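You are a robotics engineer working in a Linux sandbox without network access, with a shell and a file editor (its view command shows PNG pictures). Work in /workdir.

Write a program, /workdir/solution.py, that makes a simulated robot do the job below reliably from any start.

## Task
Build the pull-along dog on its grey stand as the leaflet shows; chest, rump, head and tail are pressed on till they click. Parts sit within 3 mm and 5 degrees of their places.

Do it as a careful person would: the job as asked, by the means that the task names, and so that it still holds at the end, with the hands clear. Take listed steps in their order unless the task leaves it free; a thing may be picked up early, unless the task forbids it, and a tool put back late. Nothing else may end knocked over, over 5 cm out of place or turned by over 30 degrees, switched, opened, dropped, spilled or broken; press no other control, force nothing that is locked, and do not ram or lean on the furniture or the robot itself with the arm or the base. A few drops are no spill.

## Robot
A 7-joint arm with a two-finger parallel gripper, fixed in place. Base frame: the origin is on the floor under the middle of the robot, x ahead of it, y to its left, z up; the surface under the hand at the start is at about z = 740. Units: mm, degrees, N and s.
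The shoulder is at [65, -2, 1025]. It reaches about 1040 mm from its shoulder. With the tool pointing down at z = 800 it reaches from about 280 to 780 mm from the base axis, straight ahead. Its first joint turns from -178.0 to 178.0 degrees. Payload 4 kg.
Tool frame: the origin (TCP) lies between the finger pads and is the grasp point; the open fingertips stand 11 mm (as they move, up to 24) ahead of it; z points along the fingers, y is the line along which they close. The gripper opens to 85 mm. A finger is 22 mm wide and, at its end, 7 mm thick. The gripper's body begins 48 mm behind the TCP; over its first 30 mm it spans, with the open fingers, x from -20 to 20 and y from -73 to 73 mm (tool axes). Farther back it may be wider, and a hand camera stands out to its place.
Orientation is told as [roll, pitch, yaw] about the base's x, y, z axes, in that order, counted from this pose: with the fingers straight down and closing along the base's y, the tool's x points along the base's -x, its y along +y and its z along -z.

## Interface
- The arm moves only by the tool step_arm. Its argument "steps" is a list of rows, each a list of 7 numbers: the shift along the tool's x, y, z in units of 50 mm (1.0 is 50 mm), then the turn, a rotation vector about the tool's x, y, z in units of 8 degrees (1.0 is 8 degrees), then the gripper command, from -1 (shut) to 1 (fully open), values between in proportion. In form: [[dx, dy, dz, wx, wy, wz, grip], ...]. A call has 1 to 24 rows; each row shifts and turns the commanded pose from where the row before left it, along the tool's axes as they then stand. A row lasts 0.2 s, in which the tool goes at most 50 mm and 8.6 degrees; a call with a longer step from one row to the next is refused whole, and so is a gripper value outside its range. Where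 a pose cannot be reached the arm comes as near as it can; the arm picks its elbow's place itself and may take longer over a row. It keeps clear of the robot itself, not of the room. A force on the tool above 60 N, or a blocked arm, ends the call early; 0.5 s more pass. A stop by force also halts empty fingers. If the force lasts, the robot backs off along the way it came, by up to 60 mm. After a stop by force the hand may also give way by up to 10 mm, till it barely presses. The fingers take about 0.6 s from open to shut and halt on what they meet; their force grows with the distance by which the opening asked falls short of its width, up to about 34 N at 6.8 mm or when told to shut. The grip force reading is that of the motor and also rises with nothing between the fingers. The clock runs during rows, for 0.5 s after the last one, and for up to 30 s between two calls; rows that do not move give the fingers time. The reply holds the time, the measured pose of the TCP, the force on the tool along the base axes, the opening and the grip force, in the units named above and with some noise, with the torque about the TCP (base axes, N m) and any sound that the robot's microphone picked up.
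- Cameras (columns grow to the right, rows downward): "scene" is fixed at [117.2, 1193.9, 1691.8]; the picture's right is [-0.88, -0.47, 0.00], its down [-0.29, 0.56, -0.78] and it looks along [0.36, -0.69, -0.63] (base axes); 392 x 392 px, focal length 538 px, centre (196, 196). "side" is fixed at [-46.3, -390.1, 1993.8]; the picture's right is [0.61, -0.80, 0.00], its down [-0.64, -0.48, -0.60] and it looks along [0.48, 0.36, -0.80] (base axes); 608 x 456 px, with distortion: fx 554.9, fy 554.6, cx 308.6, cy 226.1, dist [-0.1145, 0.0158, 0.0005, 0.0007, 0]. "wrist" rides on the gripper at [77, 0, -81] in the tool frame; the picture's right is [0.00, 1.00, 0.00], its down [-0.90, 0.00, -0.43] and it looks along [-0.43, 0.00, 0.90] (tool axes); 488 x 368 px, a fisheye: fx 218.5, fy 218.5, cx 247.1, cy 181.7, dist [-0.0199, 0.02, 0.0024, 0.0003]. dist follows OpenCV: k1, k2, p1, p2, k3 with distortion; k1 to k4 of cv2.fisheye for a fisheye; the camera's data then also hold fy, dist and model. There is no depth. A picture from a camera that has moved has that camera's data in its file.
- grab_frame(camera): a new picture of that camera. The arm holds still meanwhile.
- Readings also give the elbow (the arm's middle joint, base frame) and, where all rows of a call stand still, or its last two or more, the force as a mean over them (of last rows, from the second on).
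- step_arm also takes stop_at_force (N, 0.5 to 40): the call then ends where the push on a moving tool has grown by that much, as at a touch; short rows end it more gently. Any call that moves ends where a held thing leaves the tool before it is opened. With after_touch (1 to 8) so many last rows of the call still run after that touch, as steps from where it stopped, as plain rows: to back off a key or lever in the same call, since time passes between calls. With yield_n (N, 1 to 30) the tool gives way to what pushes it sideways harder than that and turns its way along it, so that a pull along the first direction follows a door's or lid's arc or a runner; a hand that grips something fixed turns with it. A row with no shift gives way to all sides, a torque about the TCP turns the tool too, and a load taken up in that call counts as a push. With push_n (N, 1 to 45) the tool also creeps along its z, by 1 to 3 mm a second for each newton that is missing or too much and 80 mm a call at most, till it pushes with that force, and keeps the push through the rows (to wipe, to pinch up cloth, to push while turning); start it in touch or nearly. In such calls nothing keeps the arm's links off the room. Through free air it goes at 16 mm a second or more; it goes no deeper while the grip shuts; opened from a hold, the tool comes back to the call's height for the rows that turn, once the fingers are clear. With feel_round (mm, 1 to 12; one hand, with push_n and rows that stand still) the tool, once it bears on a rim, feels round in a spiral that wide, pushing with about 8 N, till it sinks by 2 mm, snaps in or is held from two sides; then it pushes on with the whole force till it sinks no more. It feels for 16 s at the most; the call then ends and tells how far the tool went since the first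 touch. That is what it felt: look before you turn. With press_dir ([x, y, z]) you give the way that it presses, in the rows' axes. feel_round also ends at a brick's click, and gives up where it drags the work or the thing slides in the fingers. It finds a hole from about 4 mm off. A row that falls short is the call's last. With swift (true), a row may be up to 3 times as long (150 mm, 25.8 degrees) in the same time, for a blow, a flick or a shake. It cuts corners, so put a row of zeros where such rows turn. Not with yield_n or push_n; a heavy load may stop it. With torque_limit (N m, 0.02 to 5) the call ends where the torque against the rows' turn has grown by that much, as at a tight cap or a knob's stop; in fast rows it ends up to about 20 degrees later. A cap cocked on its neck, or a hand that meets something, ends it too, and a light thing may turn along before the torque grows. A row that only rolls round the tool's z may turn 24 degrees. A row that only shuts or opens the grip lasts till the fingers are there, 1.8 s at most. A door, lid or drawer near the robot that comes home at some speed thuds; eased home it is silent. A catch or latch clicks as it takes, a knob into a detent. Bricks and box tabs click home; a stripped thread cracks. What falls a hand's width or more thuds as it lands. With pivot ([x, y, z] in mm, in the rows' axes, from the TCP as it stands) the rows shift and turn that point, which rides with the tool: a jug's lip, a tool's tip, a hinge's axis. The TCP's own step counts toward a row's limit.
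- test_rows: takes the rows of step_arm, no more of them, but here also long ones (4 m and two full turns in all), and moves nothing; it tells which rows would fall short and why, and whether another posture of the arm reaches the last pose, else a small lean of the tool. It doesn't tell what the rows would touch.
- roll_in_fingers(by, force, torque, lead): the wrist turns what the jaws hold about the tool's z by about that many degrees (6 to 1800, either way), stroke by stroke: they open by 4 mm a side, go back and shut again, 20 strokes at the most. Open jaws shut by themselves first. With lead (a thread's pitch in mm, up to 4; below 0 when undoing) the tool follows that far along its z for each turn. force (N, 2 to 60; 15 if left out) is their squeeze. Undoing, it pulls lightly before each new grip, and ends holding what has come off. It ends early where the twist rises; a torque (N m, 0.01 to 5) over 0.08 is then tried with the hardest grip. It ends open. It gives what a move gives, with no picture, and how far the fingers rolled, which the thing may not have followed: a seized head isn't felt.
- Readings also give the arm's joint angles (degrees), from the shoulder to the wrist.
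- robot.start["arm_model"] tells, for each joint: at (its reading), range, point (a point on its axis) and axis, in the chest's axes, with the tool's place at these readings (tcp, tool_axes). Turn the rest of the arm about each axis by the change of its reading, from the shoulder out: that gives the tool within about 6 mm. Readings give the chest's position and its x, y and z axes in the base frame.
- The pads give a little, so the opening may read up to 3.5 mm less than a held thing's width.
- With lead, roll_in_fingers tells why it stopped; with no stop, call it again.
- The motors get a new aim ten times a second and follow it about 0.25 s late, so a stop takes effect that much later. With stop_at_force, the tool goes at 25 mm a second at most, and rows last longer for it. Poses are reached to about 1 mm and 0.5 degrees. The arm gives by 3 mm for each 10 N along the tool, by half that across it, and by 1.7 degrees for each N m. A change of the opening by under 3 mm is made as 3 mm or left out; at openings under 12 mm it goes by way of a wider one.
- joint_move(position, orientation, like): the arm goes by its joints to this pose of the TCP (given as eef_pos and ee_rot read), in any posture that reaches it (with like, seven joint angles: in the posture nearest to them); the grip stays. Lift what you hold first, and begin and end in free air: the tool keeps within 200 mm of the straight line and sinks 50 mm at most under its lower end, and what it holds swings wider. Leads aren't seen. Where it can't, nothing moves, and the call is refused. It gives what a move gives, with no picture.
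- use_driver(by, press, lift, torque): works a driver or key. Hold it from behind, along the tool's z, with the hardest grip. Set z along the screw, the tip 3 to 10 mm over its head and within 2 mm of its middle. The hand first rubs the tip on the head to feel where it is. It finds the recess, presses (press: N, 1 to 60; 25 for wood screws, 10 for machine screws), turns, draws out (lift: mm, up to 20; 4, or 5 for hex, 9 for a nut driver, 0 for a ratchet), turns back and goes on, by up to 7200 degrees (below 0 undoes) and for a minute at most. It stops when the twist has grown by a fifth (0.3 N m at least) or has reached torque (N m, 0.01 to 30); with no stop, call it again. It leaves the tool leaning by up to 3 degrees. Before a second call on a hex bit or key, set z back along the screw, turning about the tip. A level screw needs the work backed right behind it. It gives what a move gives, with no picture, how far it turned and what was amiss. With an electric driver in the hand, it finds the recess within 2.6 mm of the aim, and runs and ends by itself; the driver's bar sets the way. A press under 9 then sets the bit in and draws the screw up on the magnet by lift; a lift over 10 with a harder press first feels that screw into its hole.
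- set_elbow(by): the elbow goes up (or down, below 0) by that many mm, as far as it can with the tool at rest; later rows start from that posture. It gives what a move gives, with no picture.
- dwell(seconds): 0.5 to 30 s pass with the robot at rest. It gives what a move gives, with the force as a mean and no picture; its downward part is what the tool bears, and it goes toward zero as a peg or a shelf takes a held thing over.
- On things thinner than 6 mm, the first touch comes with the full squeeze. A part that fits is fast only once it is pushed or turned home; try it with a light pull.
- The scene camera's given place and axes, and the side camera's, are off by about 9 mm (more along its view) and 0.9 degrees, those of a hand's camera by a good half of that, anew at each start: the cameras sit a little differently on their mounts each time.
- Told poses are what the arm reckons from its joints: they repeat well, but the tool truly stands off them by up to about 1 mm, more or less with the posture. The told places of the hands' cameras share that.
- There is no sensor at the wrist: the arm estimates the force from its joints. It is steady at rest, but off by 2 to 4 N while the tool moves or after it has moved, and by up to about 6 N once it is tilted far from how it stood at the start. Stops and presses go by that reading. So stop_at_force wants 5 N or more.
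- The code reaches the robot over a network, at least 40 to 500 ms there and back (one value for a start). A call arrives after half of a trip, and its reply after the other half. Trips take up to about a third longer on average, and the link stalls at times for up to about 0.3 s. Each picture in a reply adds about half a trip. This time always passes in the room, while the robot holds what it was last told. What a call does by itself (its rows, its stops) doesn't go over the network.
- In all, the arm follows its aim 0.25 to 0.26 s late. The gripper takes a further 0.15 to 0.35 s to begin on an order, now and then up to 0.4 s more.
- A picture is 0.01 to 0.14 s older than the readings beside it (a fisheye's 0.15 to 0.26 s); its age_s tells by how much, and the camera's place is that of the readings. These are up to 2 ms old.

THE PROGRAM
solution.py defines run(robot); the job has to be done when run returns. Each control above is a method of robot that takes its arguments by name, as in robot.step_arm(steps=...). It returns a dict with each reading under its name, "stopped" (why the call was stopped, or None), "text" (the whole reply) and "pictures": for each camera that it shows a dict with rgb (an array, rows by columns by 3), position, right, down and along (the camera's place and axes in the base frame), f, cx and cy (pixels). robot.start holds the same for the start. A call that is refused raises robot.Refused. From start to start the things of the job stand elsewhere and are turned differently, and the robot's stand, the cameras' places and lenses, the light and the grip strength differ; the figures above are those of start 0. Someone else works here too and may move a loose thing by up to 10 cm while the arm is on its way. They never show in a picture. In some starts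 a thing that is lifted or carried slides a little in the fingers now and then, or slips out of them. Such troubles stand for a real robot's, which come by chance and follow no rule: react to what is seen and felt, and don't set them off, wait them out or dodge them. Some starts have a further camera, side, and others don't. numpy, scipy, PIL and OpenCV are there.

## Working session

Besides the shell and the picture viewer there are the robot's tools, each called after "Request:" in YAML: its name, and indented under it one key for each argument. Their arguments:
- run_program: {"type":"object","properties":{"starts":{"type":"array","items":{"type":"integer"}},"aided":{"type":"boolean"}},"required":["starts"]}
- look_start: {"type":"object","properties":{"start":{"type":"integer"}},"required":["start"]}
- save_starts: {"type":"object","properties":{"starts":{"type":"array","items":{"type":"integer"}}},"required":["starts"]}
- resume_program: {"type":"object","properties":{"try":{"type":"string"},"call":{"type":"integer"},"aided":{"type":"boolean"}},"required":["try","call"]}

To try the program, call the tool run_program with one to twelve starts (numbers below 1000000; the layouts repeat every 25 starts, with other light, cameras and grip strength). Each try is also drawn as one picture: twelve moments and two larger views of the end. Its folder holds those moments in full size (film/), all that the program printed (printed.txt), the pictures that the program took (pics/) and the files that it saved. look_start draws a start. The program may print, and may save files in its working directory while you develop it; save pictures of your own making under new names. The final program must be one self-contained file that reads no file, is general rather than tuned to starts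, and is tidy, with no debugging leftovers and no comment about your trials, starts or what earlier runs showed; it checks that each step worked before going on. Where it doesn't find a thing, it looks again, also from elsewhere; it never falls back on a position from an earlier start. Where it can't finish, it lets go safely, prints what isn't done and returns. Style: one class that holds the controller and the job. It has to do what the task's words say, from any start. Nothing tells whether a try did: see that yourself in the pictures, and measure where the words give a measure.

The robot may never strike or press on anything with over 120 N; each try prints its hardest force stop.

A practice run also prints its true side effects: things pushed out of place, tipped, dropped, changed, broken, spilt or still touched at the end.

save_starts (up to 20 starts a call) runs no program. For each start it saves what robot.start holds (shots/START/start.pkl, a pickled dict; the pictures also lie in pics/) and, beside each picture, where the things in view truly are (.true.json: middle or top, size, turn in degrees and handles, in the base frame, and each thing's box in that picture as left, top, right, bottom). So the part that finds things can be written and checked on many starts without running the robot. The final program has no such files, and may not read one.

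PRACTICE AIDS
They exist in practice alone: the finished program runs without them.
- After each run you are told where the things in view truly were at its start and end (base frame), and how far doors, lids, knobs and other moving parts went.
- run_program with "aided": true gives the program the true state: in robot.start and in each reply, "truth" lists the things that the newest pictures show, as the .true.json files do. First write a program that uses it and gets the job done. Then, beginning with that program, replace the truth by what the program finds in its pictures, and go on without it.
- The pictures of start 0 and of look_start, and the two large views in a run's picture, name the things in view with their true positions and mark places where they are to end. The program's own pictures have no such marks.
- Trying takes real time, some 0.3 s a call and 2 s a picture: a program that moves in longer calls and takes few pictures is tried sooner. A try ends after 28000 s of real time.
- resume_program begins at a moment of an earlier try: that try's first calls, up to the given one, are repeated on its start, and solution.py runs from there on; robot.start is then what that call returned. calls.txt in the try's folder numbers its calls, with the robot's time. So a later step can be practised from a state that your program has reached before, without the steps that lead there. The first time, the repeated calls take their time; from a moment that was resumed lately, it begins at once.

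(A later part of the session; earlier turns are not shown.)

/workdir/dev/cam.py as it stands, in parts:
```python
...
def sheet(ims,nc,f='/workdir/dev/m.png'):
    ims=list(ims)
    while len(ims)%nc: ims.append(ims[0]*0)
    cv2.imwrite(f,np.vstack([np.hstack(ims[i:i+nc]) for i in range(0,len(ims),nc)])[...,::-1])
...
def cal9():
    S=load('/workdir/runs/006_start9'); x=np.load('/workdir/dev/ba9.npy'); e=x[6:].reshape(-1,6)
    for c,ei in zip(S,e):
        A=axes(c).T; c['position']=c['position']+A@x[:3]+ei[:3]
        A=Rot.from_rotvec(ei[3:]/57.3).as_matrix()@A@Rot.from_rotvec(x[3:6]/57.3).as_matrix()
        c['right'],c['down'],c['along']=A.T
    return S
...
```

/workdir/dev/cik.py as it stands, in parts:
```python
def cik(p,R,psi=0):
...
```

View /workdir/dev/m.png

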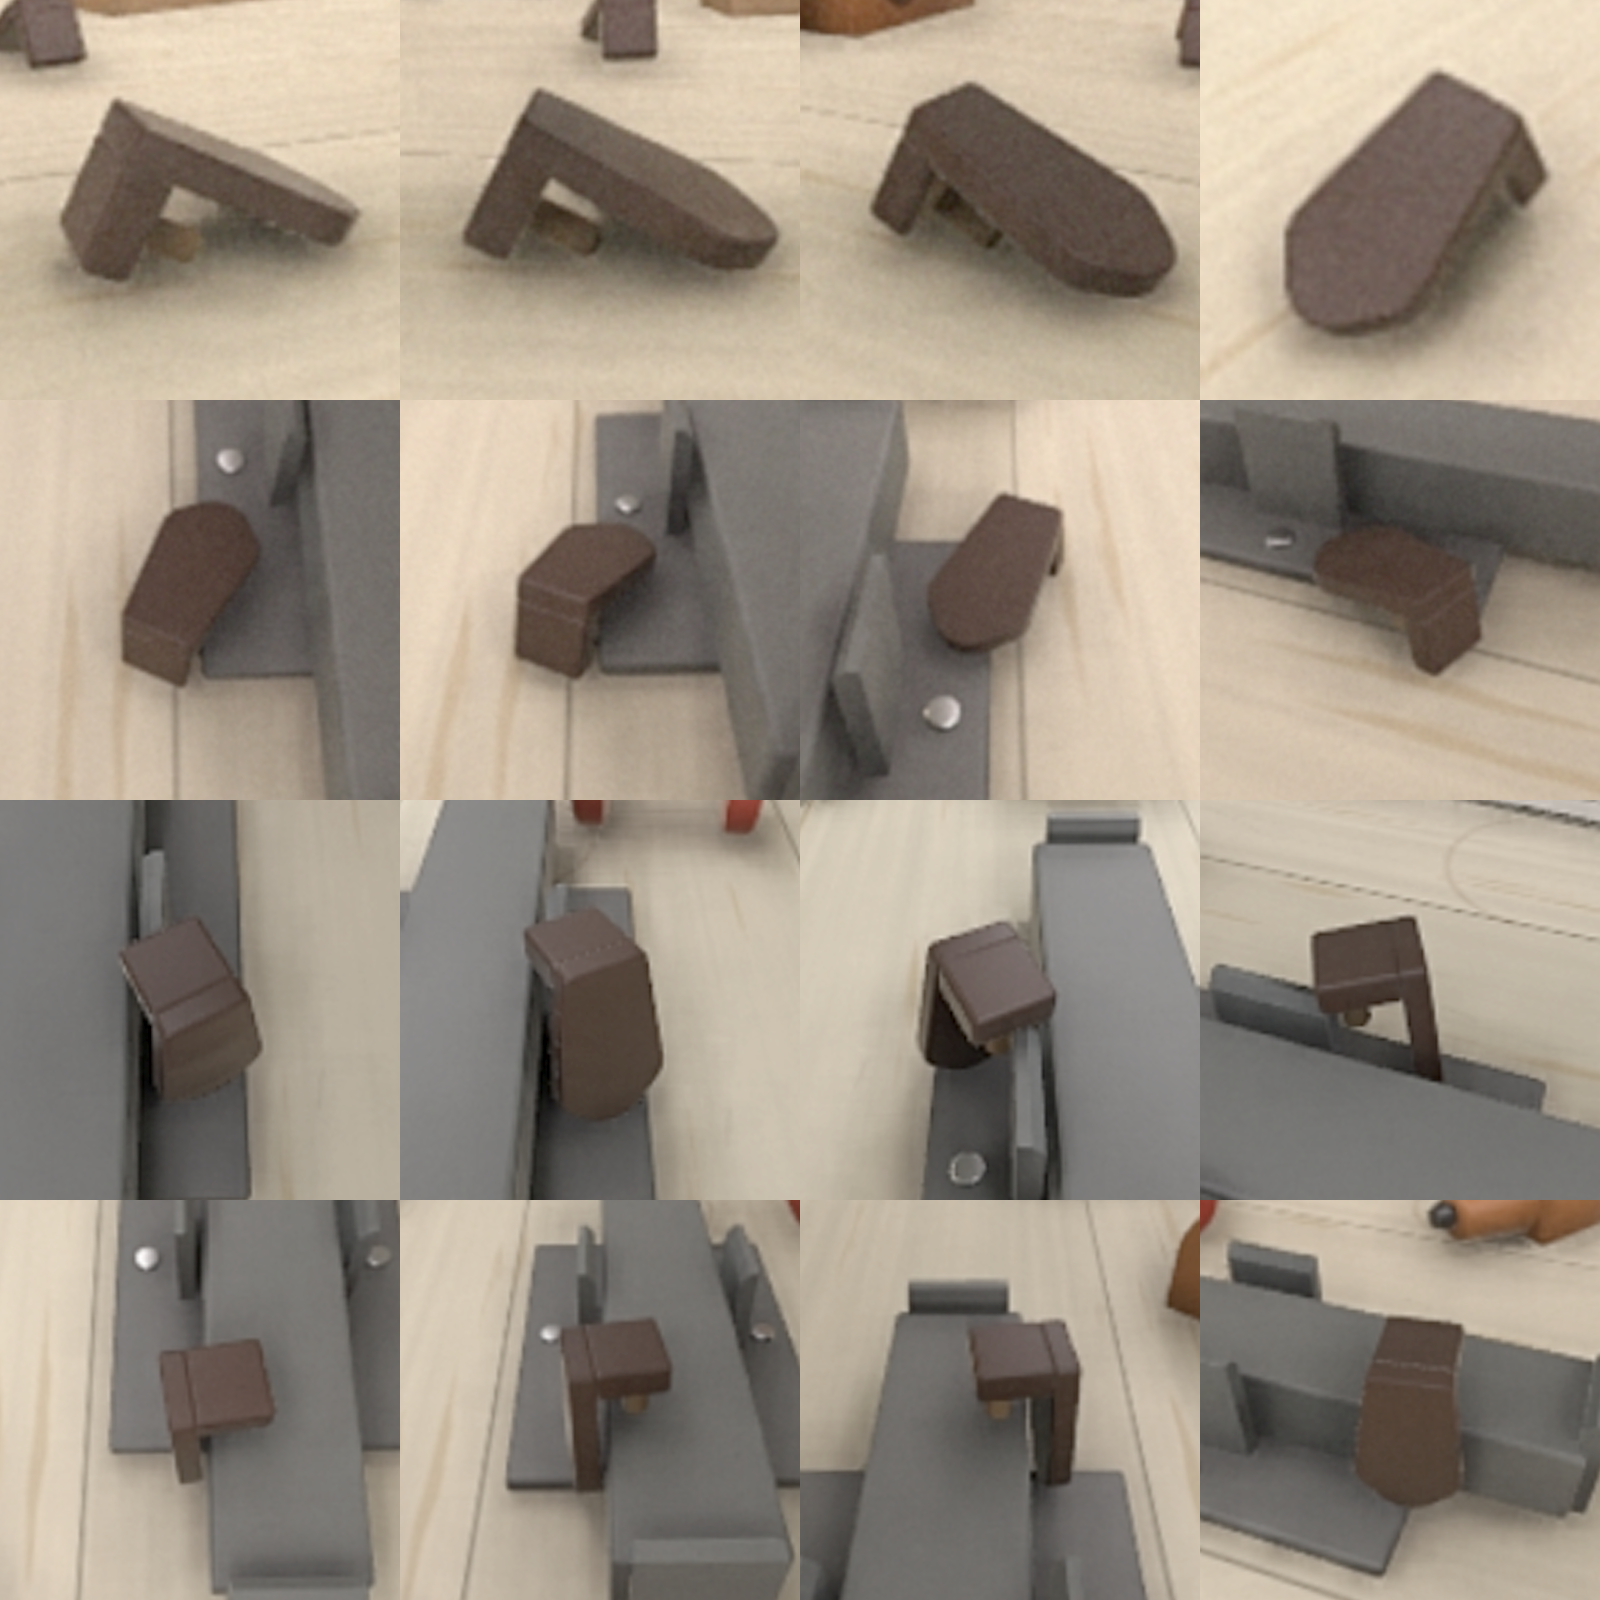

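```bash
cd /workdir
mkdir -p src; cat > src/a_head.py <<'E'
"""Builds the pull-along dog on its stand.

Every part has a model made of convex solids. The wrist camera finds the parts by matching these
models to its pictures, a planner chooses grasps (and regrasps on the table, where a part lies the
wrong way or far out), and each part is measured again in the fingers before it is put in place.
Units are mm, degrees and N; a pose is a 4 x 4 matrix, in the base frame unless told otherwise.
"""
import itertools
from functools import lru_cache
from types import SimpleNamespace

import cv2
import numpy as np
from scipy.spatial import ConvexHull
from scipy.spatial.transform import Rotation

TABLE_Z = 740.0
X, Y, Z = np.eye(3)
DOWN = np.diag([-1.0, 1.0, -1.0])  # the tool's axes at roll = pitch = yaw = 0


# ---------------------------------------------------------------- poses

def pose(place=(0, 0, 0), turn=(0, 0, 0)):
    """The pose at a place, turned by a rotation vector in degrees or by a matrix."""
    T = np.eye(4)
    turn = np.asarray(turn, float)
    T[:3, :3] = turn if turn.ndim == 2 else Rotation.from_rotvec(turn, degrees=True).as_matrix()
    T[:3, 3] = place
    return T


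def inverse(T):
    return pose(-T[:3, :3].T @ T[:3, 3], T[:3, :3].T)


def apply(T, points):
    return np.asarray(points, float) @ T[:3, :3].T + T[:3, 3]


def shifted(T, by):
    return pose(by) @ T


def turn_of(R):
    """The rotation vector of a matrix or pose, in degrees."""
    return Rotation.from_matrix(R[:3, :3]).as_rotvec(degrees=True)


def unit(v):
    v = np.asarray(v, float)
    return v / (np.linalg.norm(v, axis=-1, keepdims=True) + 1e-12)


def angle(a, b):
    return np.degrees(np.arccos(np.clip(np.sum(unit(a) * unit(b), axis=-1), -1, 1)))


def heading(degrees):
    return np.array([np.cos(np.radians(degrees)), np.sin(np.radians(degrees)), 0.0])


def bearing(v):
    return float(np.degrees(np.arctan2(v[1], v[0])))


def swing(a, b):
    """The least turn that takes direction a to direction b, as a pose."""
    axis = np.cross(unit(a), unit(b))
    if np.linalg.norm(axis) < 1e-6:
        axis = np.cross(a, Y if abs(unit(a)[1]) < 0.9 else X)
    return pose(turn=unit(axis) * angle(a, b))


def upright_tool(place, yaw):
    return pose(place, yaw * Z) @ pose(turn=DOWN)


E
cat > src/b_models.py <<'E'
# ---------------------------------------------------------------- models

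TABLE, ORANGE, RED, BLUE, WOOD, BROWN, GREY, BLACK, PAPER, SHADE = range(10)


def box(x, y, z):
    return np.array(list(itertools.product(x, y, z)), float)


def lathe(profile, axis=2, centre=(0, 0, 0), sides=24):
    """The points of a round body from (position along the axis, radius) pairs."""
    a = np.arange(sides) * 2 * np.pi / sides
    rings = [np.c_[r * np.cos(a), r * np.sin(a), np.full(sides, h)] for h, r in profile]
    return np.roll(np.vstack(rings), axis + 1, axis=1) + centre


def solid(colour, points, facing=None):
    """A convex solid with samples along its edges. With `facing` it is a flat mark on a face."""
    hull = ConvexHull(points)
    samples = []
    for i, (corners, neighbours) in enumerate(zip(hull.simplices, hull.neighbors)):
        for k, j in enumerate(neighbours):
            n1, n2 = hull.equations[i, :3], hull.equations[j, :3]
            a, b = points[np.delete(corners, k)]
            length = np.linalg.norm(b - a)
            if j > i and n1 @ n2 < 0.9999 and length > 0.5:
                count = int(np.ceil(length / (2.5 if length < 250 else 8)))
                samples += [np.r_[a + (b - a) * (s + 0.5) / count, (b - a) / length, n1, n2]
                            for s in range(count)]
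    corners = points[hull.vertices]
    middle = (corners.min(0) + corners.max(0)) / 2
    return SimpleNamespace(colour=colour, corners=corners, facing=facing, middle=middle,
                           radius=np.linalg.norm(corners - middle, axis=1).max(),
                           planes=np.unique(hull.equations.round(4), axis=0),
                           edges=np.array(samples).reshape(-1, 4, 3))


def spot(centre, facing, radius, colour=SHADE):
    """A round hole or painted spot."""
    axis = int(np.argmax(np.abs(facing)))
    return solid(colour, lathe([(-0.1, radius), (0.1, radius)], axis, centre, 12), facing)


def body_block(end, radius):
    """The block of chest or rump, with one upper edge rounded."""
    a = np.radians(np.linspace(0, 90, 7))
    side = np.r_[[(-47, 0), (-47, 44), (47, 0)],
                 np.c_[47 - radius + radius * np.cos(a), 44 - radius + radius * np.sin(a)]]
    return np.array([(end * x, y, z) for x, z in side for y in (-20, 20)])


def build_models():
    """Each thing in its own frame: x toward the dog's nose and z up, as built."""
    both = (-1, 1)
    ball = lathe([(5 * np.sin(a), max(5 * np.cos(a), 0.01)) for a in np.radians(range(-90, 91, 30))],
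                 sides=12)
    skull = (box((-17, 17), (-15, 15), (5, 37))[:, None] + ball).reshape(-1, 3)
    flap = [(9, 8), (13, -22), (8, -33), (0, -36)]
    return {
        "stand": [solid(GREY, box((-60, 60), (-45, 45), (0, 4))),
                  solid(GREY, box((-96, 96), (-17.5, 17.5), (0, 30)))]
        + [solid(GREY, box((96 * s, 100 * s), (-14, 14), (0, 37))) for s in both]
        + [solid(GREY, box((-15, 15), (21 * s, 25 * s), (4, 40))) for s in both],
        "block": [solid(WOOD, box((-75, 75), (-20, 20), (0, 50)))],
        "chassis": [solid(WOOD, box((-95, 95), (-20, 20), (0, 18))),
                    solid(RED, lathe([(95, 3), (103, 3)], 0, (0, 0, 9), 12)),
                    solid(RED, lathe([(102, 3.5), (104, 6), (110, 6), (113, 3.5)], 0, (0, 0, 9), 12))]
        + [solid(WOOD, lathe([(18, 4), (30, 4)], 2, (x, 0, 0), 12)) for x in (83, 33, -17, -83)]
        + [solid(SHADE, box((60 * s - 4.5, 60 * s + 4.5), (-19.5, 19.5), (17.9, 18.1)), Z) for s in both],
        "wheels": [solid(WOOD, lathe([(-24, 4), (24, 4)], 1, sides=12))]
        + [solid(RED, lathe([(23 * s, 20), (25 * s, 22), (32 * s, 22), (34 * s, 20)], 1)) for s in both]
        + [solid(WOOD, lathe([(34 * s, 8), (35 * s, 7)], 1, sides=12), s * Y) for s in both],
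        "chest": [solid(ORANGE, body_block(1, 12)), solid(WOOD, box((13, 27), (-7, 7), (44, 70)))]
        + [spot((x, 0, 0), -Z, 4.3) for x in (35, -15)],
        "rump": [solid(ORANGE, body_block(-1, 20)), spot((-18, 0, 44), Z, 4.3)]
        + [spot((x, 0, 0), -Z, 4.3) for x in (31, -35)]
        + [spot((0, -20, 20), -Y, 13), spot((25, -20, 27), -Y, 7),
           spot((10, 20, 22), Y, 13), spot((-15, 20, 28), Y, 7)],
        "collar": [solid(BLUE, lathe([(0, 18), (1, 19), (9, 19), (10, 18)]))]
        + [spot((0, 0, 5 + 5 * s), s * Z, 11) for s in both],
        "head": [solid(ORANGE, skull),
                 solid(ORANGE, lathe([(21, 14.5), (53, 10), (56, 7)], 0, (0, 0, 16), 16)),
                 solid(BLACK, lathe([(56, 4), (59, 6), (64.5, 3)], 0, (0, 0, 16), 12)),
                 solid(SHADE, box((-7.3, 7.3), (-7.3, 7.3), (-0.1, 0.1)), -Z)]
        + [spot((-4.5, 10.5 * s, 42), Z, 3.25) for s in both]
        + [spot((13.5, 20 * s, 30), s * Y, 2.5) for s in both],
        "ear": [solid(BROWN, box((-9, 9), (-6.5, 10.5), (0, 8))),
                solid(BROWN, np.array([(s * x, y, z) for x, z in flap for s in both for y in (10.5, 15.5)])),
                solid(WOOD, lathe([(-11, 2.8), (0, 2.8)], sides=12))],
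        "tail": [solid(WOOD, lathe([(-12, 4), (0, 4)], sides=12)),
                 solid(BROWN, lathe([(0, 7), (6, 7), (9, 4.5)], sides=16)),
                 solid(BROWN, lathe([(9, 4.5), (38, 3.5)], sides=12)),
                 solid(BROWN, lathe([(38, 6), (41, 9), (51, 9), (54, 6)], sides=16))],
    }


MODELS = build_models()


def tip_ahead(gap):
    """How far the fingertips stand ahead of the TCP at this opening."""
    return np.sqrt(57.5 ** 2 - (gap / 2 - 5.7) ** 2) - 33.0


@lru_cache(maxsize=None)
def hand_model(gap):
    """The hand in the tool frame at this opening; the two pads come first."""
    y, z = gap / 2, tip_ahead(gap)
    pads, rest = [], []
    for s in (-1, 1):
        def slab(half, outline):
            return solid(BLACK, np.array([(x, s * a, b) for a, b in outline for x in (-half, half)]))
        pads.append(slab(11, [(y, z), (y + 7, z), (y, z - 37.5), (y + 7, z - 37.5)]))
        rest += [slab(8, [(y + 7, z - 3), (y + 10, z - 6), (y + 15, z - 36), (y + 7, z - 38)]),
                 slab(14, [(y + 2, z - 38), (y + 16, z - 35), (y + 31, z - 47), (y + 30, z - 57), (y + 2, z - 50)]),
                 slab(19.5, [(y + 2, z - 41), (y + 12, z - 41), (y + 14, z - 50), (20, -80), (7, -76)]),
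                 slab(12, [(y + 19, z - 46), (y + 31, z - 46), (68, -75), (66, -92), (30, -90), (50, -68)])]
    rest.append(solid(BLACK, np.r_[box((-20, 20), (-30, 30), (-62, -62)), box((-37, 37), (-42, 42), (-78, -150))]))
    return pads + rest


def thing(kind, T, model=None):
    """Something in the room. A held thing's pose, like the hand's, is in the tool frame."""
    return SimpleNamespace(kind=kind, pose=T, model=model or MODELS[kind], held=False)


def cast(origin, rays, model):
    """Where each ray from the origin first enters the model: (distance, colour)."""
    nearest, colour = np.full(len(rays), np.inf), np.full(len(rays), TABLE)
    for s in model:
        to = s.middle - origin
        near = np.flatnonzero(to @ to - np.maximum(rays @ to, 0) ** 2 < s.radius ** 2)
        if len(near):
            rate = rays[near] @ s.planes[:, :3].T
            at = -(s.planes[:, :3] @ origin + s.planes[:, 3]) / np.where(rate == 0, 1e-12, rate)
            enter = np.where(rate < 0, at, 0).max(1)
            hit = (enter < np.where(rate >= 0, at, np.inf).min(1)) & (enter < nearest[near])
            nearest[near[hit]], colour[near[hit]] = enter[hit], s.colour
    return nearest, colour


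def distance_to(model, points):
    """A lower bound of each point's distance from the model, below 0 inside."""
    least = np.full(len(points), 40.0)
    for s in model:
        if s.facing is None:
            near = np.linalg.norm(points - s.middle, axis=1) < s.radius + 40
            if near.any():
                least[near] = np.minimum(least[near], (points[near] @ s.planes[:, :3].T + s.planes[:, 3]).max(1))
    return least


def corners_of(model):
    return np.vstack([s.corners for s in model if s.facing is None])


def middle_of(item):
    corners = corners_of(item.model)
    return apply(item.pose, (corners.min(0) + corners.max(0)) / 2)


E
cat > src/c_camera.py <<'E'
# ---------------------------------------------------------------- pictures

# How each colour looks beside the table's: mean and spread of (red-green, green-blue, log brightness).
LOOKS = {
    TABLE: ((0.0, 0.0, -0.15), (0.012, 0.022, 0.3)),
    ORANGE: ((0.19, 0.105, -0.65), (0.04, 0.04, 0.35)),
    RED: ((0.42, -0.04, -0.75), (0.09, 0.035, 0.35)),
    BLUE: ((-0.15, -0.28, -0.6), (0.05, 0.08, 0.4)),
    WOOD: ((0.06, 0.05, -0.3), (0.02, 0.035, 0.3)),
    BROWN: ((0.04, -0.025, -1.15), (0.025, 0.03, 0.35)),
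    GREY: ((-0.02, -0.06, -0.8), (0.013, 0.022, 0.35)),
    BLACK: ((0.0, -0.02, -1.7), (0.03, 0.035, 0.35)),
    PAPER: ((-0.008, -0.04, -0.05), (0.008, 0.012, 0.25)),
}


def to_pixels(lens, points):
    """Pixels of points that are given in the fisheye camera's own frame."""
    r = np.hypot(points[..., 0], points[..., 1]) + 1e-9
    t = np.arctan2(r, points[..., 2])
    k = lens["dist"]
    scale = t * (1 + t ** 2 * (k[0] + t ** 2 * (k[1] + t ** 2 * (k[2] + t ** 2 * k[3])))) / r
    return points[..., :2] * scale[..., None] * (lens["f"], lens["fy"]) + (lens["cx"], lens["cy"])


def to_rays(lens, pixels):
    xy = (pixels - (lens["cx"], lens["cy"])) / (lens["f"], lens["fy"])
    d = np.linalg.norm(xy, axis=-1) + 1e-9
    t, k = d, lens["dist"]
    for _ in range(6):
        t = d / (1 + t ** 2 * (k[0] + t ** 2 * (k[1] + t ** 2 * (k[2] + t ** 2 * k[3]))))
    return np.concatenate([xy * (np.sin(t) / d)[..., None], np.cos(t)[..., None]], axis=-1)


def sample(image, pixels):
    """The image at a two-dimensional array of pixel positions, interpolated."""
    pixels = pixels.astype(np.float32)
    return cv2.remap(image, pixels[..., 0], pixels[..., 1], cv2.INTER_LINEAR)


def colour_shares(balanced):
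    """For each pixel of a white-balanced picture, how likely each colour is."""
    soft = cv2.GaussianBlur(balanced, (0, 0), 0.7)
    r, g, b = np.moveaxis(soft, -1, 0)
    total = r + g + b + 0.03
    look = np.stack([(r - g) / total, (g - b) / total, np.log(total / 3)], axis=-1)
    shares = []
    for colour in sorted(LOOKS):
        mean, spread = np.float32(LOOKS[colour])
        shares.append((1 + (((look - mean) / spread) ** 2).sum(-1) / 6) ** -4.5 / spread.prod())
    shares = np.array(shares) / np.sum(shares, axis=0)
    shade = np.clip((-0.55 - look[..., 2]) / 0.7, 0, 1)
    return np.concatenate([shares, shade[None]]).astype(np.float32)


E
cat > src/e_vision.py <<'E'
    # ------------------------------------------------------------ fitting models to pictures

    def make_view(self, picture, tool, gap):
        """A wrist picture, balanced on the table's colour, with what is needed to measure in it."""
        hand = thing("hand", np.eye(4), hand_model(round(gap * 4) / 4))
        hand.held = True
        axes = np.array([picture["right"], picture["down"], picture["along"]], float).T
        told = pose(picture["position"], Rotation.from_matrix(axes).as_matrix())
        view = SimpleNamespace(lens=picture, told=told, tool=tool, hand=hand)
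        rgb = picture["rgb"].astype(np.float32)
        rows, columns = rgb.shape[:2]
        pixels = np.stack(np.meshgrid(np.arange(columns), np.arange(rows)), axis=-1).astype(float)
        view.lit = (np.linalg.norm(pixels - (picture["cx"], picture["cy"]), axis=-1) < 232).astype(np.float32)
        view.lit[:3] = view.lit[-3:] = 0
        some = pixels[::6, ::6][view.lit[::6, ::6] > 0]
        camera = self.camera(view)
        rays = to_rays(picture, some) @ camera[:3, :3].T
        reach = (TABLE_Z - camera[2, 3]) / np.minimum(rays[:, 2], -1e-3)
        x, y, _ = (camera[:3, 3] + rays * reach[:, None]).T
        bare = np.isinf(self.trace(view, rays, self.things() + [hand])[0])
        bare &= (x > 300) & (x < 900) & (np.abs(y) < 560)
        colours = rgb[some[:, 1].astype(int), some[:, 0].astype(int)]
        colours = colours[bare] if bare.sum() > 50 else colours
        bright = colours[colours.sum(1) >= np.percentile(colours.sum(1), 40)]
        view.image = rgb / np.maximum(np.median(bright, axis=0), 1).astype(np.float32)
        view.shares = colour_shares(view.image)
        return view

    def camera(self, view):
        return view.told @ self.mount

    @staticmethod
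    def placed(item, view):
        return view.tool @ item.pose if item.held else item.pose

    def trace(self, view, rays, scene):
        """What rays from the camera meet first: (distance, colour)."""
        origin = self.camera(view)[:3, 3]
        nearest, colour = np.full(len(rays), np.inf), np.full(len(rays), TABLE)
        for item in scene:
            back = inverse(self.placed(item, view))
            far, met = cast(apply(back, origin), rays @ back[:3, :3].T, item.model)
            colour = np.where(far < nearest, met, colour)
            nearest = np.minimum(far, nearest)
        return nearest, colour

    def outline(self, view, item, scene):
        """The points of a thing's outline that show in a view, with the colours on either side."""
        camera, T = self.camera(view), self.placed(item, view)
        back = inverse(camera)
        eye = apply(inverse(T), camera[:3, 3])
        rims, inner = [], []
        for s in item.model[:2] if item.kind == "hand" else item.model:
            facing = np.einsum("nki,ni->nk", s.edges[:, 2:], eye - s.edges[:, 0])
            if s.facing is None or s.facing @ unit(eye - s.middle) > 0.3:
                rims.append(s.edges[facing[:, 0] * facing[:, 1] < 0])
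                inner += [s.colour] * len(rims[-1])
        rims, inner = np.concatenate(rims), np.array(inner)
        points = apply(T, rims[:, 0])
        far = np.linalg.norm(points - camera[:3, 3], axis=1)
        rays = (points - camera[:3, 3]) / far[:, None]
        along = rims[:, 1] @ T[:3, :3].T
        outward = unit(np.cross(along, rays))
        outward *= np.sign(np.sum(outward * ((rims[:, 2] + rims[:, 3]) @ T[:3, :3].T), axis=1))[:, None]
        pixels = to_pixels(view.lens, apply(back, points))
        slope = np.stack([to_pixels(view.lens, apply(back, points + 0.1 * d)) - pixels for d in (X, Y, Z)], -1) * 10
        tangent = unit(np.einsum("nij,nj->ni", slope, along))
        normal = tangent[:, ::-1] * (1, -1)
        normal *= np.sign(np.einsum("ni,nij,nj->n", normal, slope, outward))[:, None]
        beside = [unit(rays + outward * px / view.lens["f"]) for px in (0.0, 2.0, -1.5)]
        depth, colour = (a.reshape(3, -1) for a in self.trace(view, np.vstack(beside), scene))
        shows = (depth[0] > far - 1.0) & (colour[1] != inner) & (colour[2] == inner) & (points[:, 2] > TABLE_Z - 3)
        shows &= (depth[1] > far - 6.0) & (sample(view.lit, pixels[None])[0] > 0.9)
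        shows &= ~((colour[1] == SHADE) | ((inner == SHADE) & np.isin(colour[1], (TABLE, GREY, BLACK, BROWN))))
        return SimpleNamespace(points=points[shows], pixels=pixels[shows], normal=normal[shows],
                               tangent=tangent[shows], inner=inner[shows], outer=colour[1][shows],
                               slope=np.einsum("ni,nij->nj", normal, slope)[shows])

    @staticmethod
    def find_edges(view, line, reach):
        """How many pixels outward of each outline point the picture's edge lies, and how clear it is."""
        steps = np.arange(-2 * np.ceil(reach) - 6, 2 * np.ceil(reach) + 7) / 2
        across = line.pixels[:, None] + steps[:, None] * line.normal[:, None]
        profile = np.mean([sample(view.image, across + t * line.tangent[:, None]) for t in (-1, 0, 1)], axis=0)
        shares = np.array([sample(s, across) for s in view.shares])
        shares[GREY] += 0.5 * shares[BLACK]
        shares[BROWN] += 0.5 * shares[BLACK]
        shares[BLACK] = np.maximum(shares[BLACK], shares[SHADE])
        own = shares[line.inner, np.arange(len(across))]
        step = profile[:, 6:-2] - profile[:, 2:-6]
        strength = np.linalg.norm(step + profile[:, 5:-3] - profile[:, 3:-5], axis=-1) / 2
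        change = np.maximum(own[:, :-8], own[:, 1:-7]) - np.minimum(own[:, 8:], own[:, 7:-1])
        darker = np.clip(step.mean(-1) / 0.12, 0, 1)
        change = np.where((line.inner == SHADE)[:, None], darker, np.clip(change, 0, 1))
        peak = (strength[:, 1:-1] >= strength[:, :-2]) & (strength[:, 1:-1] >= strength[:, 2:])
        clear = (np.minimum(strength / 0.12, 1) * np.sqrt(change))[:, 1:-1] * peak
        steps = steps[5:-5]
        best = np.argmax(clear * np.sqrt(strength[:, 1:-1]) / (1 + (steps / reach) ** 2), axis=1)
        n = np.arange(len(best))
        a, b, c = (strength[n, best + k] for k in range(3))
        return steps[best] + 0.25 * np.clip((a - c) / np.minimum(a - 2 * b + c, -1e-6), -1, 1), clear[n, best]

    def fit(self, views, groups, reaches=(6, 4, 2.5, 1.5, 1.5), mount=None):
        """Moves things so that their outlines lie on the edges in the views.

        A group is (things, spread): the things move as one body, and the spread tells how far
        off they may be (three shifts, three turns; in the tool's axes where they are held).
        With `mount`, such a spread for the camera on its mount, the camera is fitted too.
        Gives for each group the share of its outline that was found.
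        """
        moving = [item for items, _ in groups for item in items]
        scene = moving + [item for item in self.things() if not any(item is m for m in moving)]
        spread = np.r_[np.concatenate([s for _, s in groups]), mount if mount is not None else np.full(6, 1e-4)]
        moved, found = np.zeros(len(spread)), None
        for reach in reaches:
            centres = [middle_of(items[0]) for items, _ in groups]
            rows, offsets, weights, owners, colours = [], [], [], [], []
            for view in views:
                eye = self.camera(view)
                seen = [(g, item) for g, (items, _) in enumerate(groups) for item in items]
                for g, item in seen + ([(-1, view.hand)] if mount is not None else []):
                    line = self.outline(view, item, scene + [view.hand])
                    if len(line.points) == 0:
                        continue
                    offset, clear = self.find_edges(view, line, reach)
                    row = np.zeros((len(offset), len(spread)))
                    if g >= 0:
                        frame = view.tool if item.held else np.eye(4)
                        arm = line.points - apply(frame, centres[g])
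                        row[:, 6 * g:6 * g + 3] = line.slope @ frame[:3, :3]
                        row[:, 6 * g + 3:6 * g + 6] = np.radians(np.cross(arm, line.slope) @ frame[:3, :3])
                    row[:, -6:-3] = -line.slope @ eye[:3, :3]
                    row[:, -3:] = -np.radians(np.cross(line.points - eye[:3, 3], line.slope) @ eye[:3, :3])
                    rows.append(row), offsets.append(offset), weights.append(clear)
                    owners.append(np.full(len(offset), g)), colours.append(line.inner)
            if not rows:
                return [0.0] * len(groups)
            rows, offsets, weights, owners, colours = map(np.concatenate, (rows, offsets, weights, owners, colours))
            step, prior = np.zeros(len(spread)), spread ** -2.0
            for scale in (reach, reach / 2, reach / 3, reach / 3):
                w = weights / (1 + ((offsets - rows @ step) / scale) ** 2) ** 2 / max(scale, 0.7) ** 2
                step = np.linalg.solve(rows.T @ (rows * w[:, None]) + np.diag(prior),
                                       rows.T @ (w * offsets) - prior * moved)
            moved += step
            for (items, _), centre, s in zip(groups, centres, step.reshape(-1, 6)):
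                for item in items:
                    item.pose = pose(centre + s[:3], s[3:]) @ shifted(item.pose, -centre)
            if mount is not None:
                self.mount = self.mount @ pose(step[-6:-3], step[-3:])
            found = np.minimum(weights * 2, 1) * np.exp(-((offsets - rows @ step) / 1.2) ** 2)
        shares = []
        for g in range(len(groups)):
            mine = owners == g
            parts = [found[mine & (colours == c)] for c in np.unique(colours[mine])]
            worth = [np.sqrt(len(p)) for p in parts]
            shares.append(float(np.average([p.mean() for p in parts], weights=worth)) if mine.sum() > 12 else 0.0)
        return shares

E
cat > dev/off.py <<'E'
import sys; sys.path.insert(0,'/workdir/dev')
import pickle, time
from cam import load, sheet, view as vview, cal9
import cam as CAM
exec(open('/workdir/src/a_head.py').read()+open('/workdir/src/b_models.py').read()+open('/workdir/src/c_camera.py').read())
np.set_printoptions(precision=2,suppress=True,linewidth=160)
import os
exec('class V:\n    def things(self): return self.all\n'+''.join(open('/workdir/src/'+f).read() for f in ('e_vision.py','f_find.py') if os.path.exists('/workdir/src/'+f)))
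def mk(v,c): return v.make_view(c,pose(c['tcp'],c['R']),c['gap'])
def overlay(v,view,items,width=None,n=400,res=False):
    c=dict(view.lens);cam=v.camera(view);c['position']=cam[:3,3];c['right'],c['down'],c['along']=cam[:3,:3].T
    L=[v.outline(view,it,[o for o in v.things() if not any(o is i for i in items)]+list(items)+[view.hand]) for it in items]
    px=np.vstack([l.pixels for l in L])
    if not len(px): return np.zeros((n,n,3),np.uint8)
    m=(px.min(0)+px.max(0))/2;w=width or (px.max(0)-px.min(0)).max()+14;s=n/w
    M=np.array([[s,0,n/2-s*m[0]],[0,s,n/2-s*m[1]]])
    im=cv2.warpAffine((255*np.clip(view.image*0.8,0,1)**0.8).astype(np.uint8),M,(n,n),flags=cv2.INTER_CUBIC)
    for l in L:
        if not len(l.pixels): continue
        o,cl=v.find_edges(view,l,2.)
        for p,oo,k in zip(l.pixels,o,cl):
            q=M@np.r_[p,1];cv2.circle(im,(int(q[0]*16),int(q[1]*16)),18,(0,255,0) if abs(oo)<.5 and k>.3 else (255,0,255) if k<=.3 else (255,255,0) if oo>0 else (0,200,255),-1,cv2.LINE_AA,4)
    return im
def truth_pose(t):
    k={'toy chassis':'chassis','pair of toy wheels':'wheels','toy collar':'collar','toy ear':'ear','toy dog chest':'chest','spotted toy rump':'rump','toy dog head':'head','toy tail':'tail','peg block':'block'}.get(t['name'])
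    if k is None: return None
    R=pose(turn=(t['yaw']+(0 if k=='wheels' else 180))*Z)
    if k=='chest': R=R@pose(turn=-90*X)
    if k=='ear': R=R@pose(turn=t['tilt']*X)
    it=thing(k,R); it.pose=shifted(R,np.array(t['centre'])-middle_of(it)); return it
FLAT=np.array([10,10,.3,.2,.2,10.]);FREE=np.array([10,10,10,10,10,10.])
E
cat > dev/t1.py <<'E'
exec(open('/workdir/dev/off.py').read())
S=cal9(); v=V(); v.mount=np.eye(4)
T=eval(open('/workdir/runs/004_start9/printed.txt').readline())
v.all=[x for x in map(truth_pose,T) if x]+[thing('stand',pose((599,95,740),90*Z))]
ims=[]
for tag,k,idx in (('stand',11,(0,1,2,5)),('chassis',0,(7,8,11)),('wheel',2,(13,14,17)),('collar',3,(19,23)),('head',8,(24,25,26,29)),('chest',6,(31,32,35)),('rump',7,(37,38,41)),('tail',9,(43,47)),('ear',5,(48,49,50,53))):
    if tag not in sys.argv: continue
    W={i:mk(v,c) for i,c in enumerate(S) if c['tag']==tag and i not in(12,18,4,10,16,22,28,34,46,52)}
    it=v.all[k];t=time.time();q=v.fit(list(W.values()),[([it],FREE)]);print(tag,q,middle_of(it),Rotation.from_matrix(it.pose[:3,:3]).as_euler('xyz',degrees=True),it.pose[:3,3],time.time()-t)
    ims+=[overlay(v,W[i],[it],n=440) for i in idx]
sheet(ims,4)
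E
python3 dev/t1.py stand chassis wheel collar head
```

```text
stand [0.7801694368514487] [599.4   95.03 760.81] [-0.09 -0.35 89.95] [599.43  95.15 740.81] 0.1955394744873047
chassis [0.7487053442000131] [520.41 280.52 754.98] [  -0.1    -0.01 -104.75] [522.68 289.22 739.98] 0.18029546737670898
wheel [0.6718443561814085] [648.73 420.75 763.14] [  0.88  -2.61 -98.7 ] [648.73 420.75 763.14] 0.11510729789733887
collar [0.8654167924000604] [517.38 545.62 745.12] [ -1.78   0.63 -24.22] [517.26 545.5  740.12] 0.0650482177734375
head [0.7144651819305929] [508.82 103.19 761.77] [  0.82  -0.14 -48.64] [495.04 119.3  740.72] 0.13903450965881348
```

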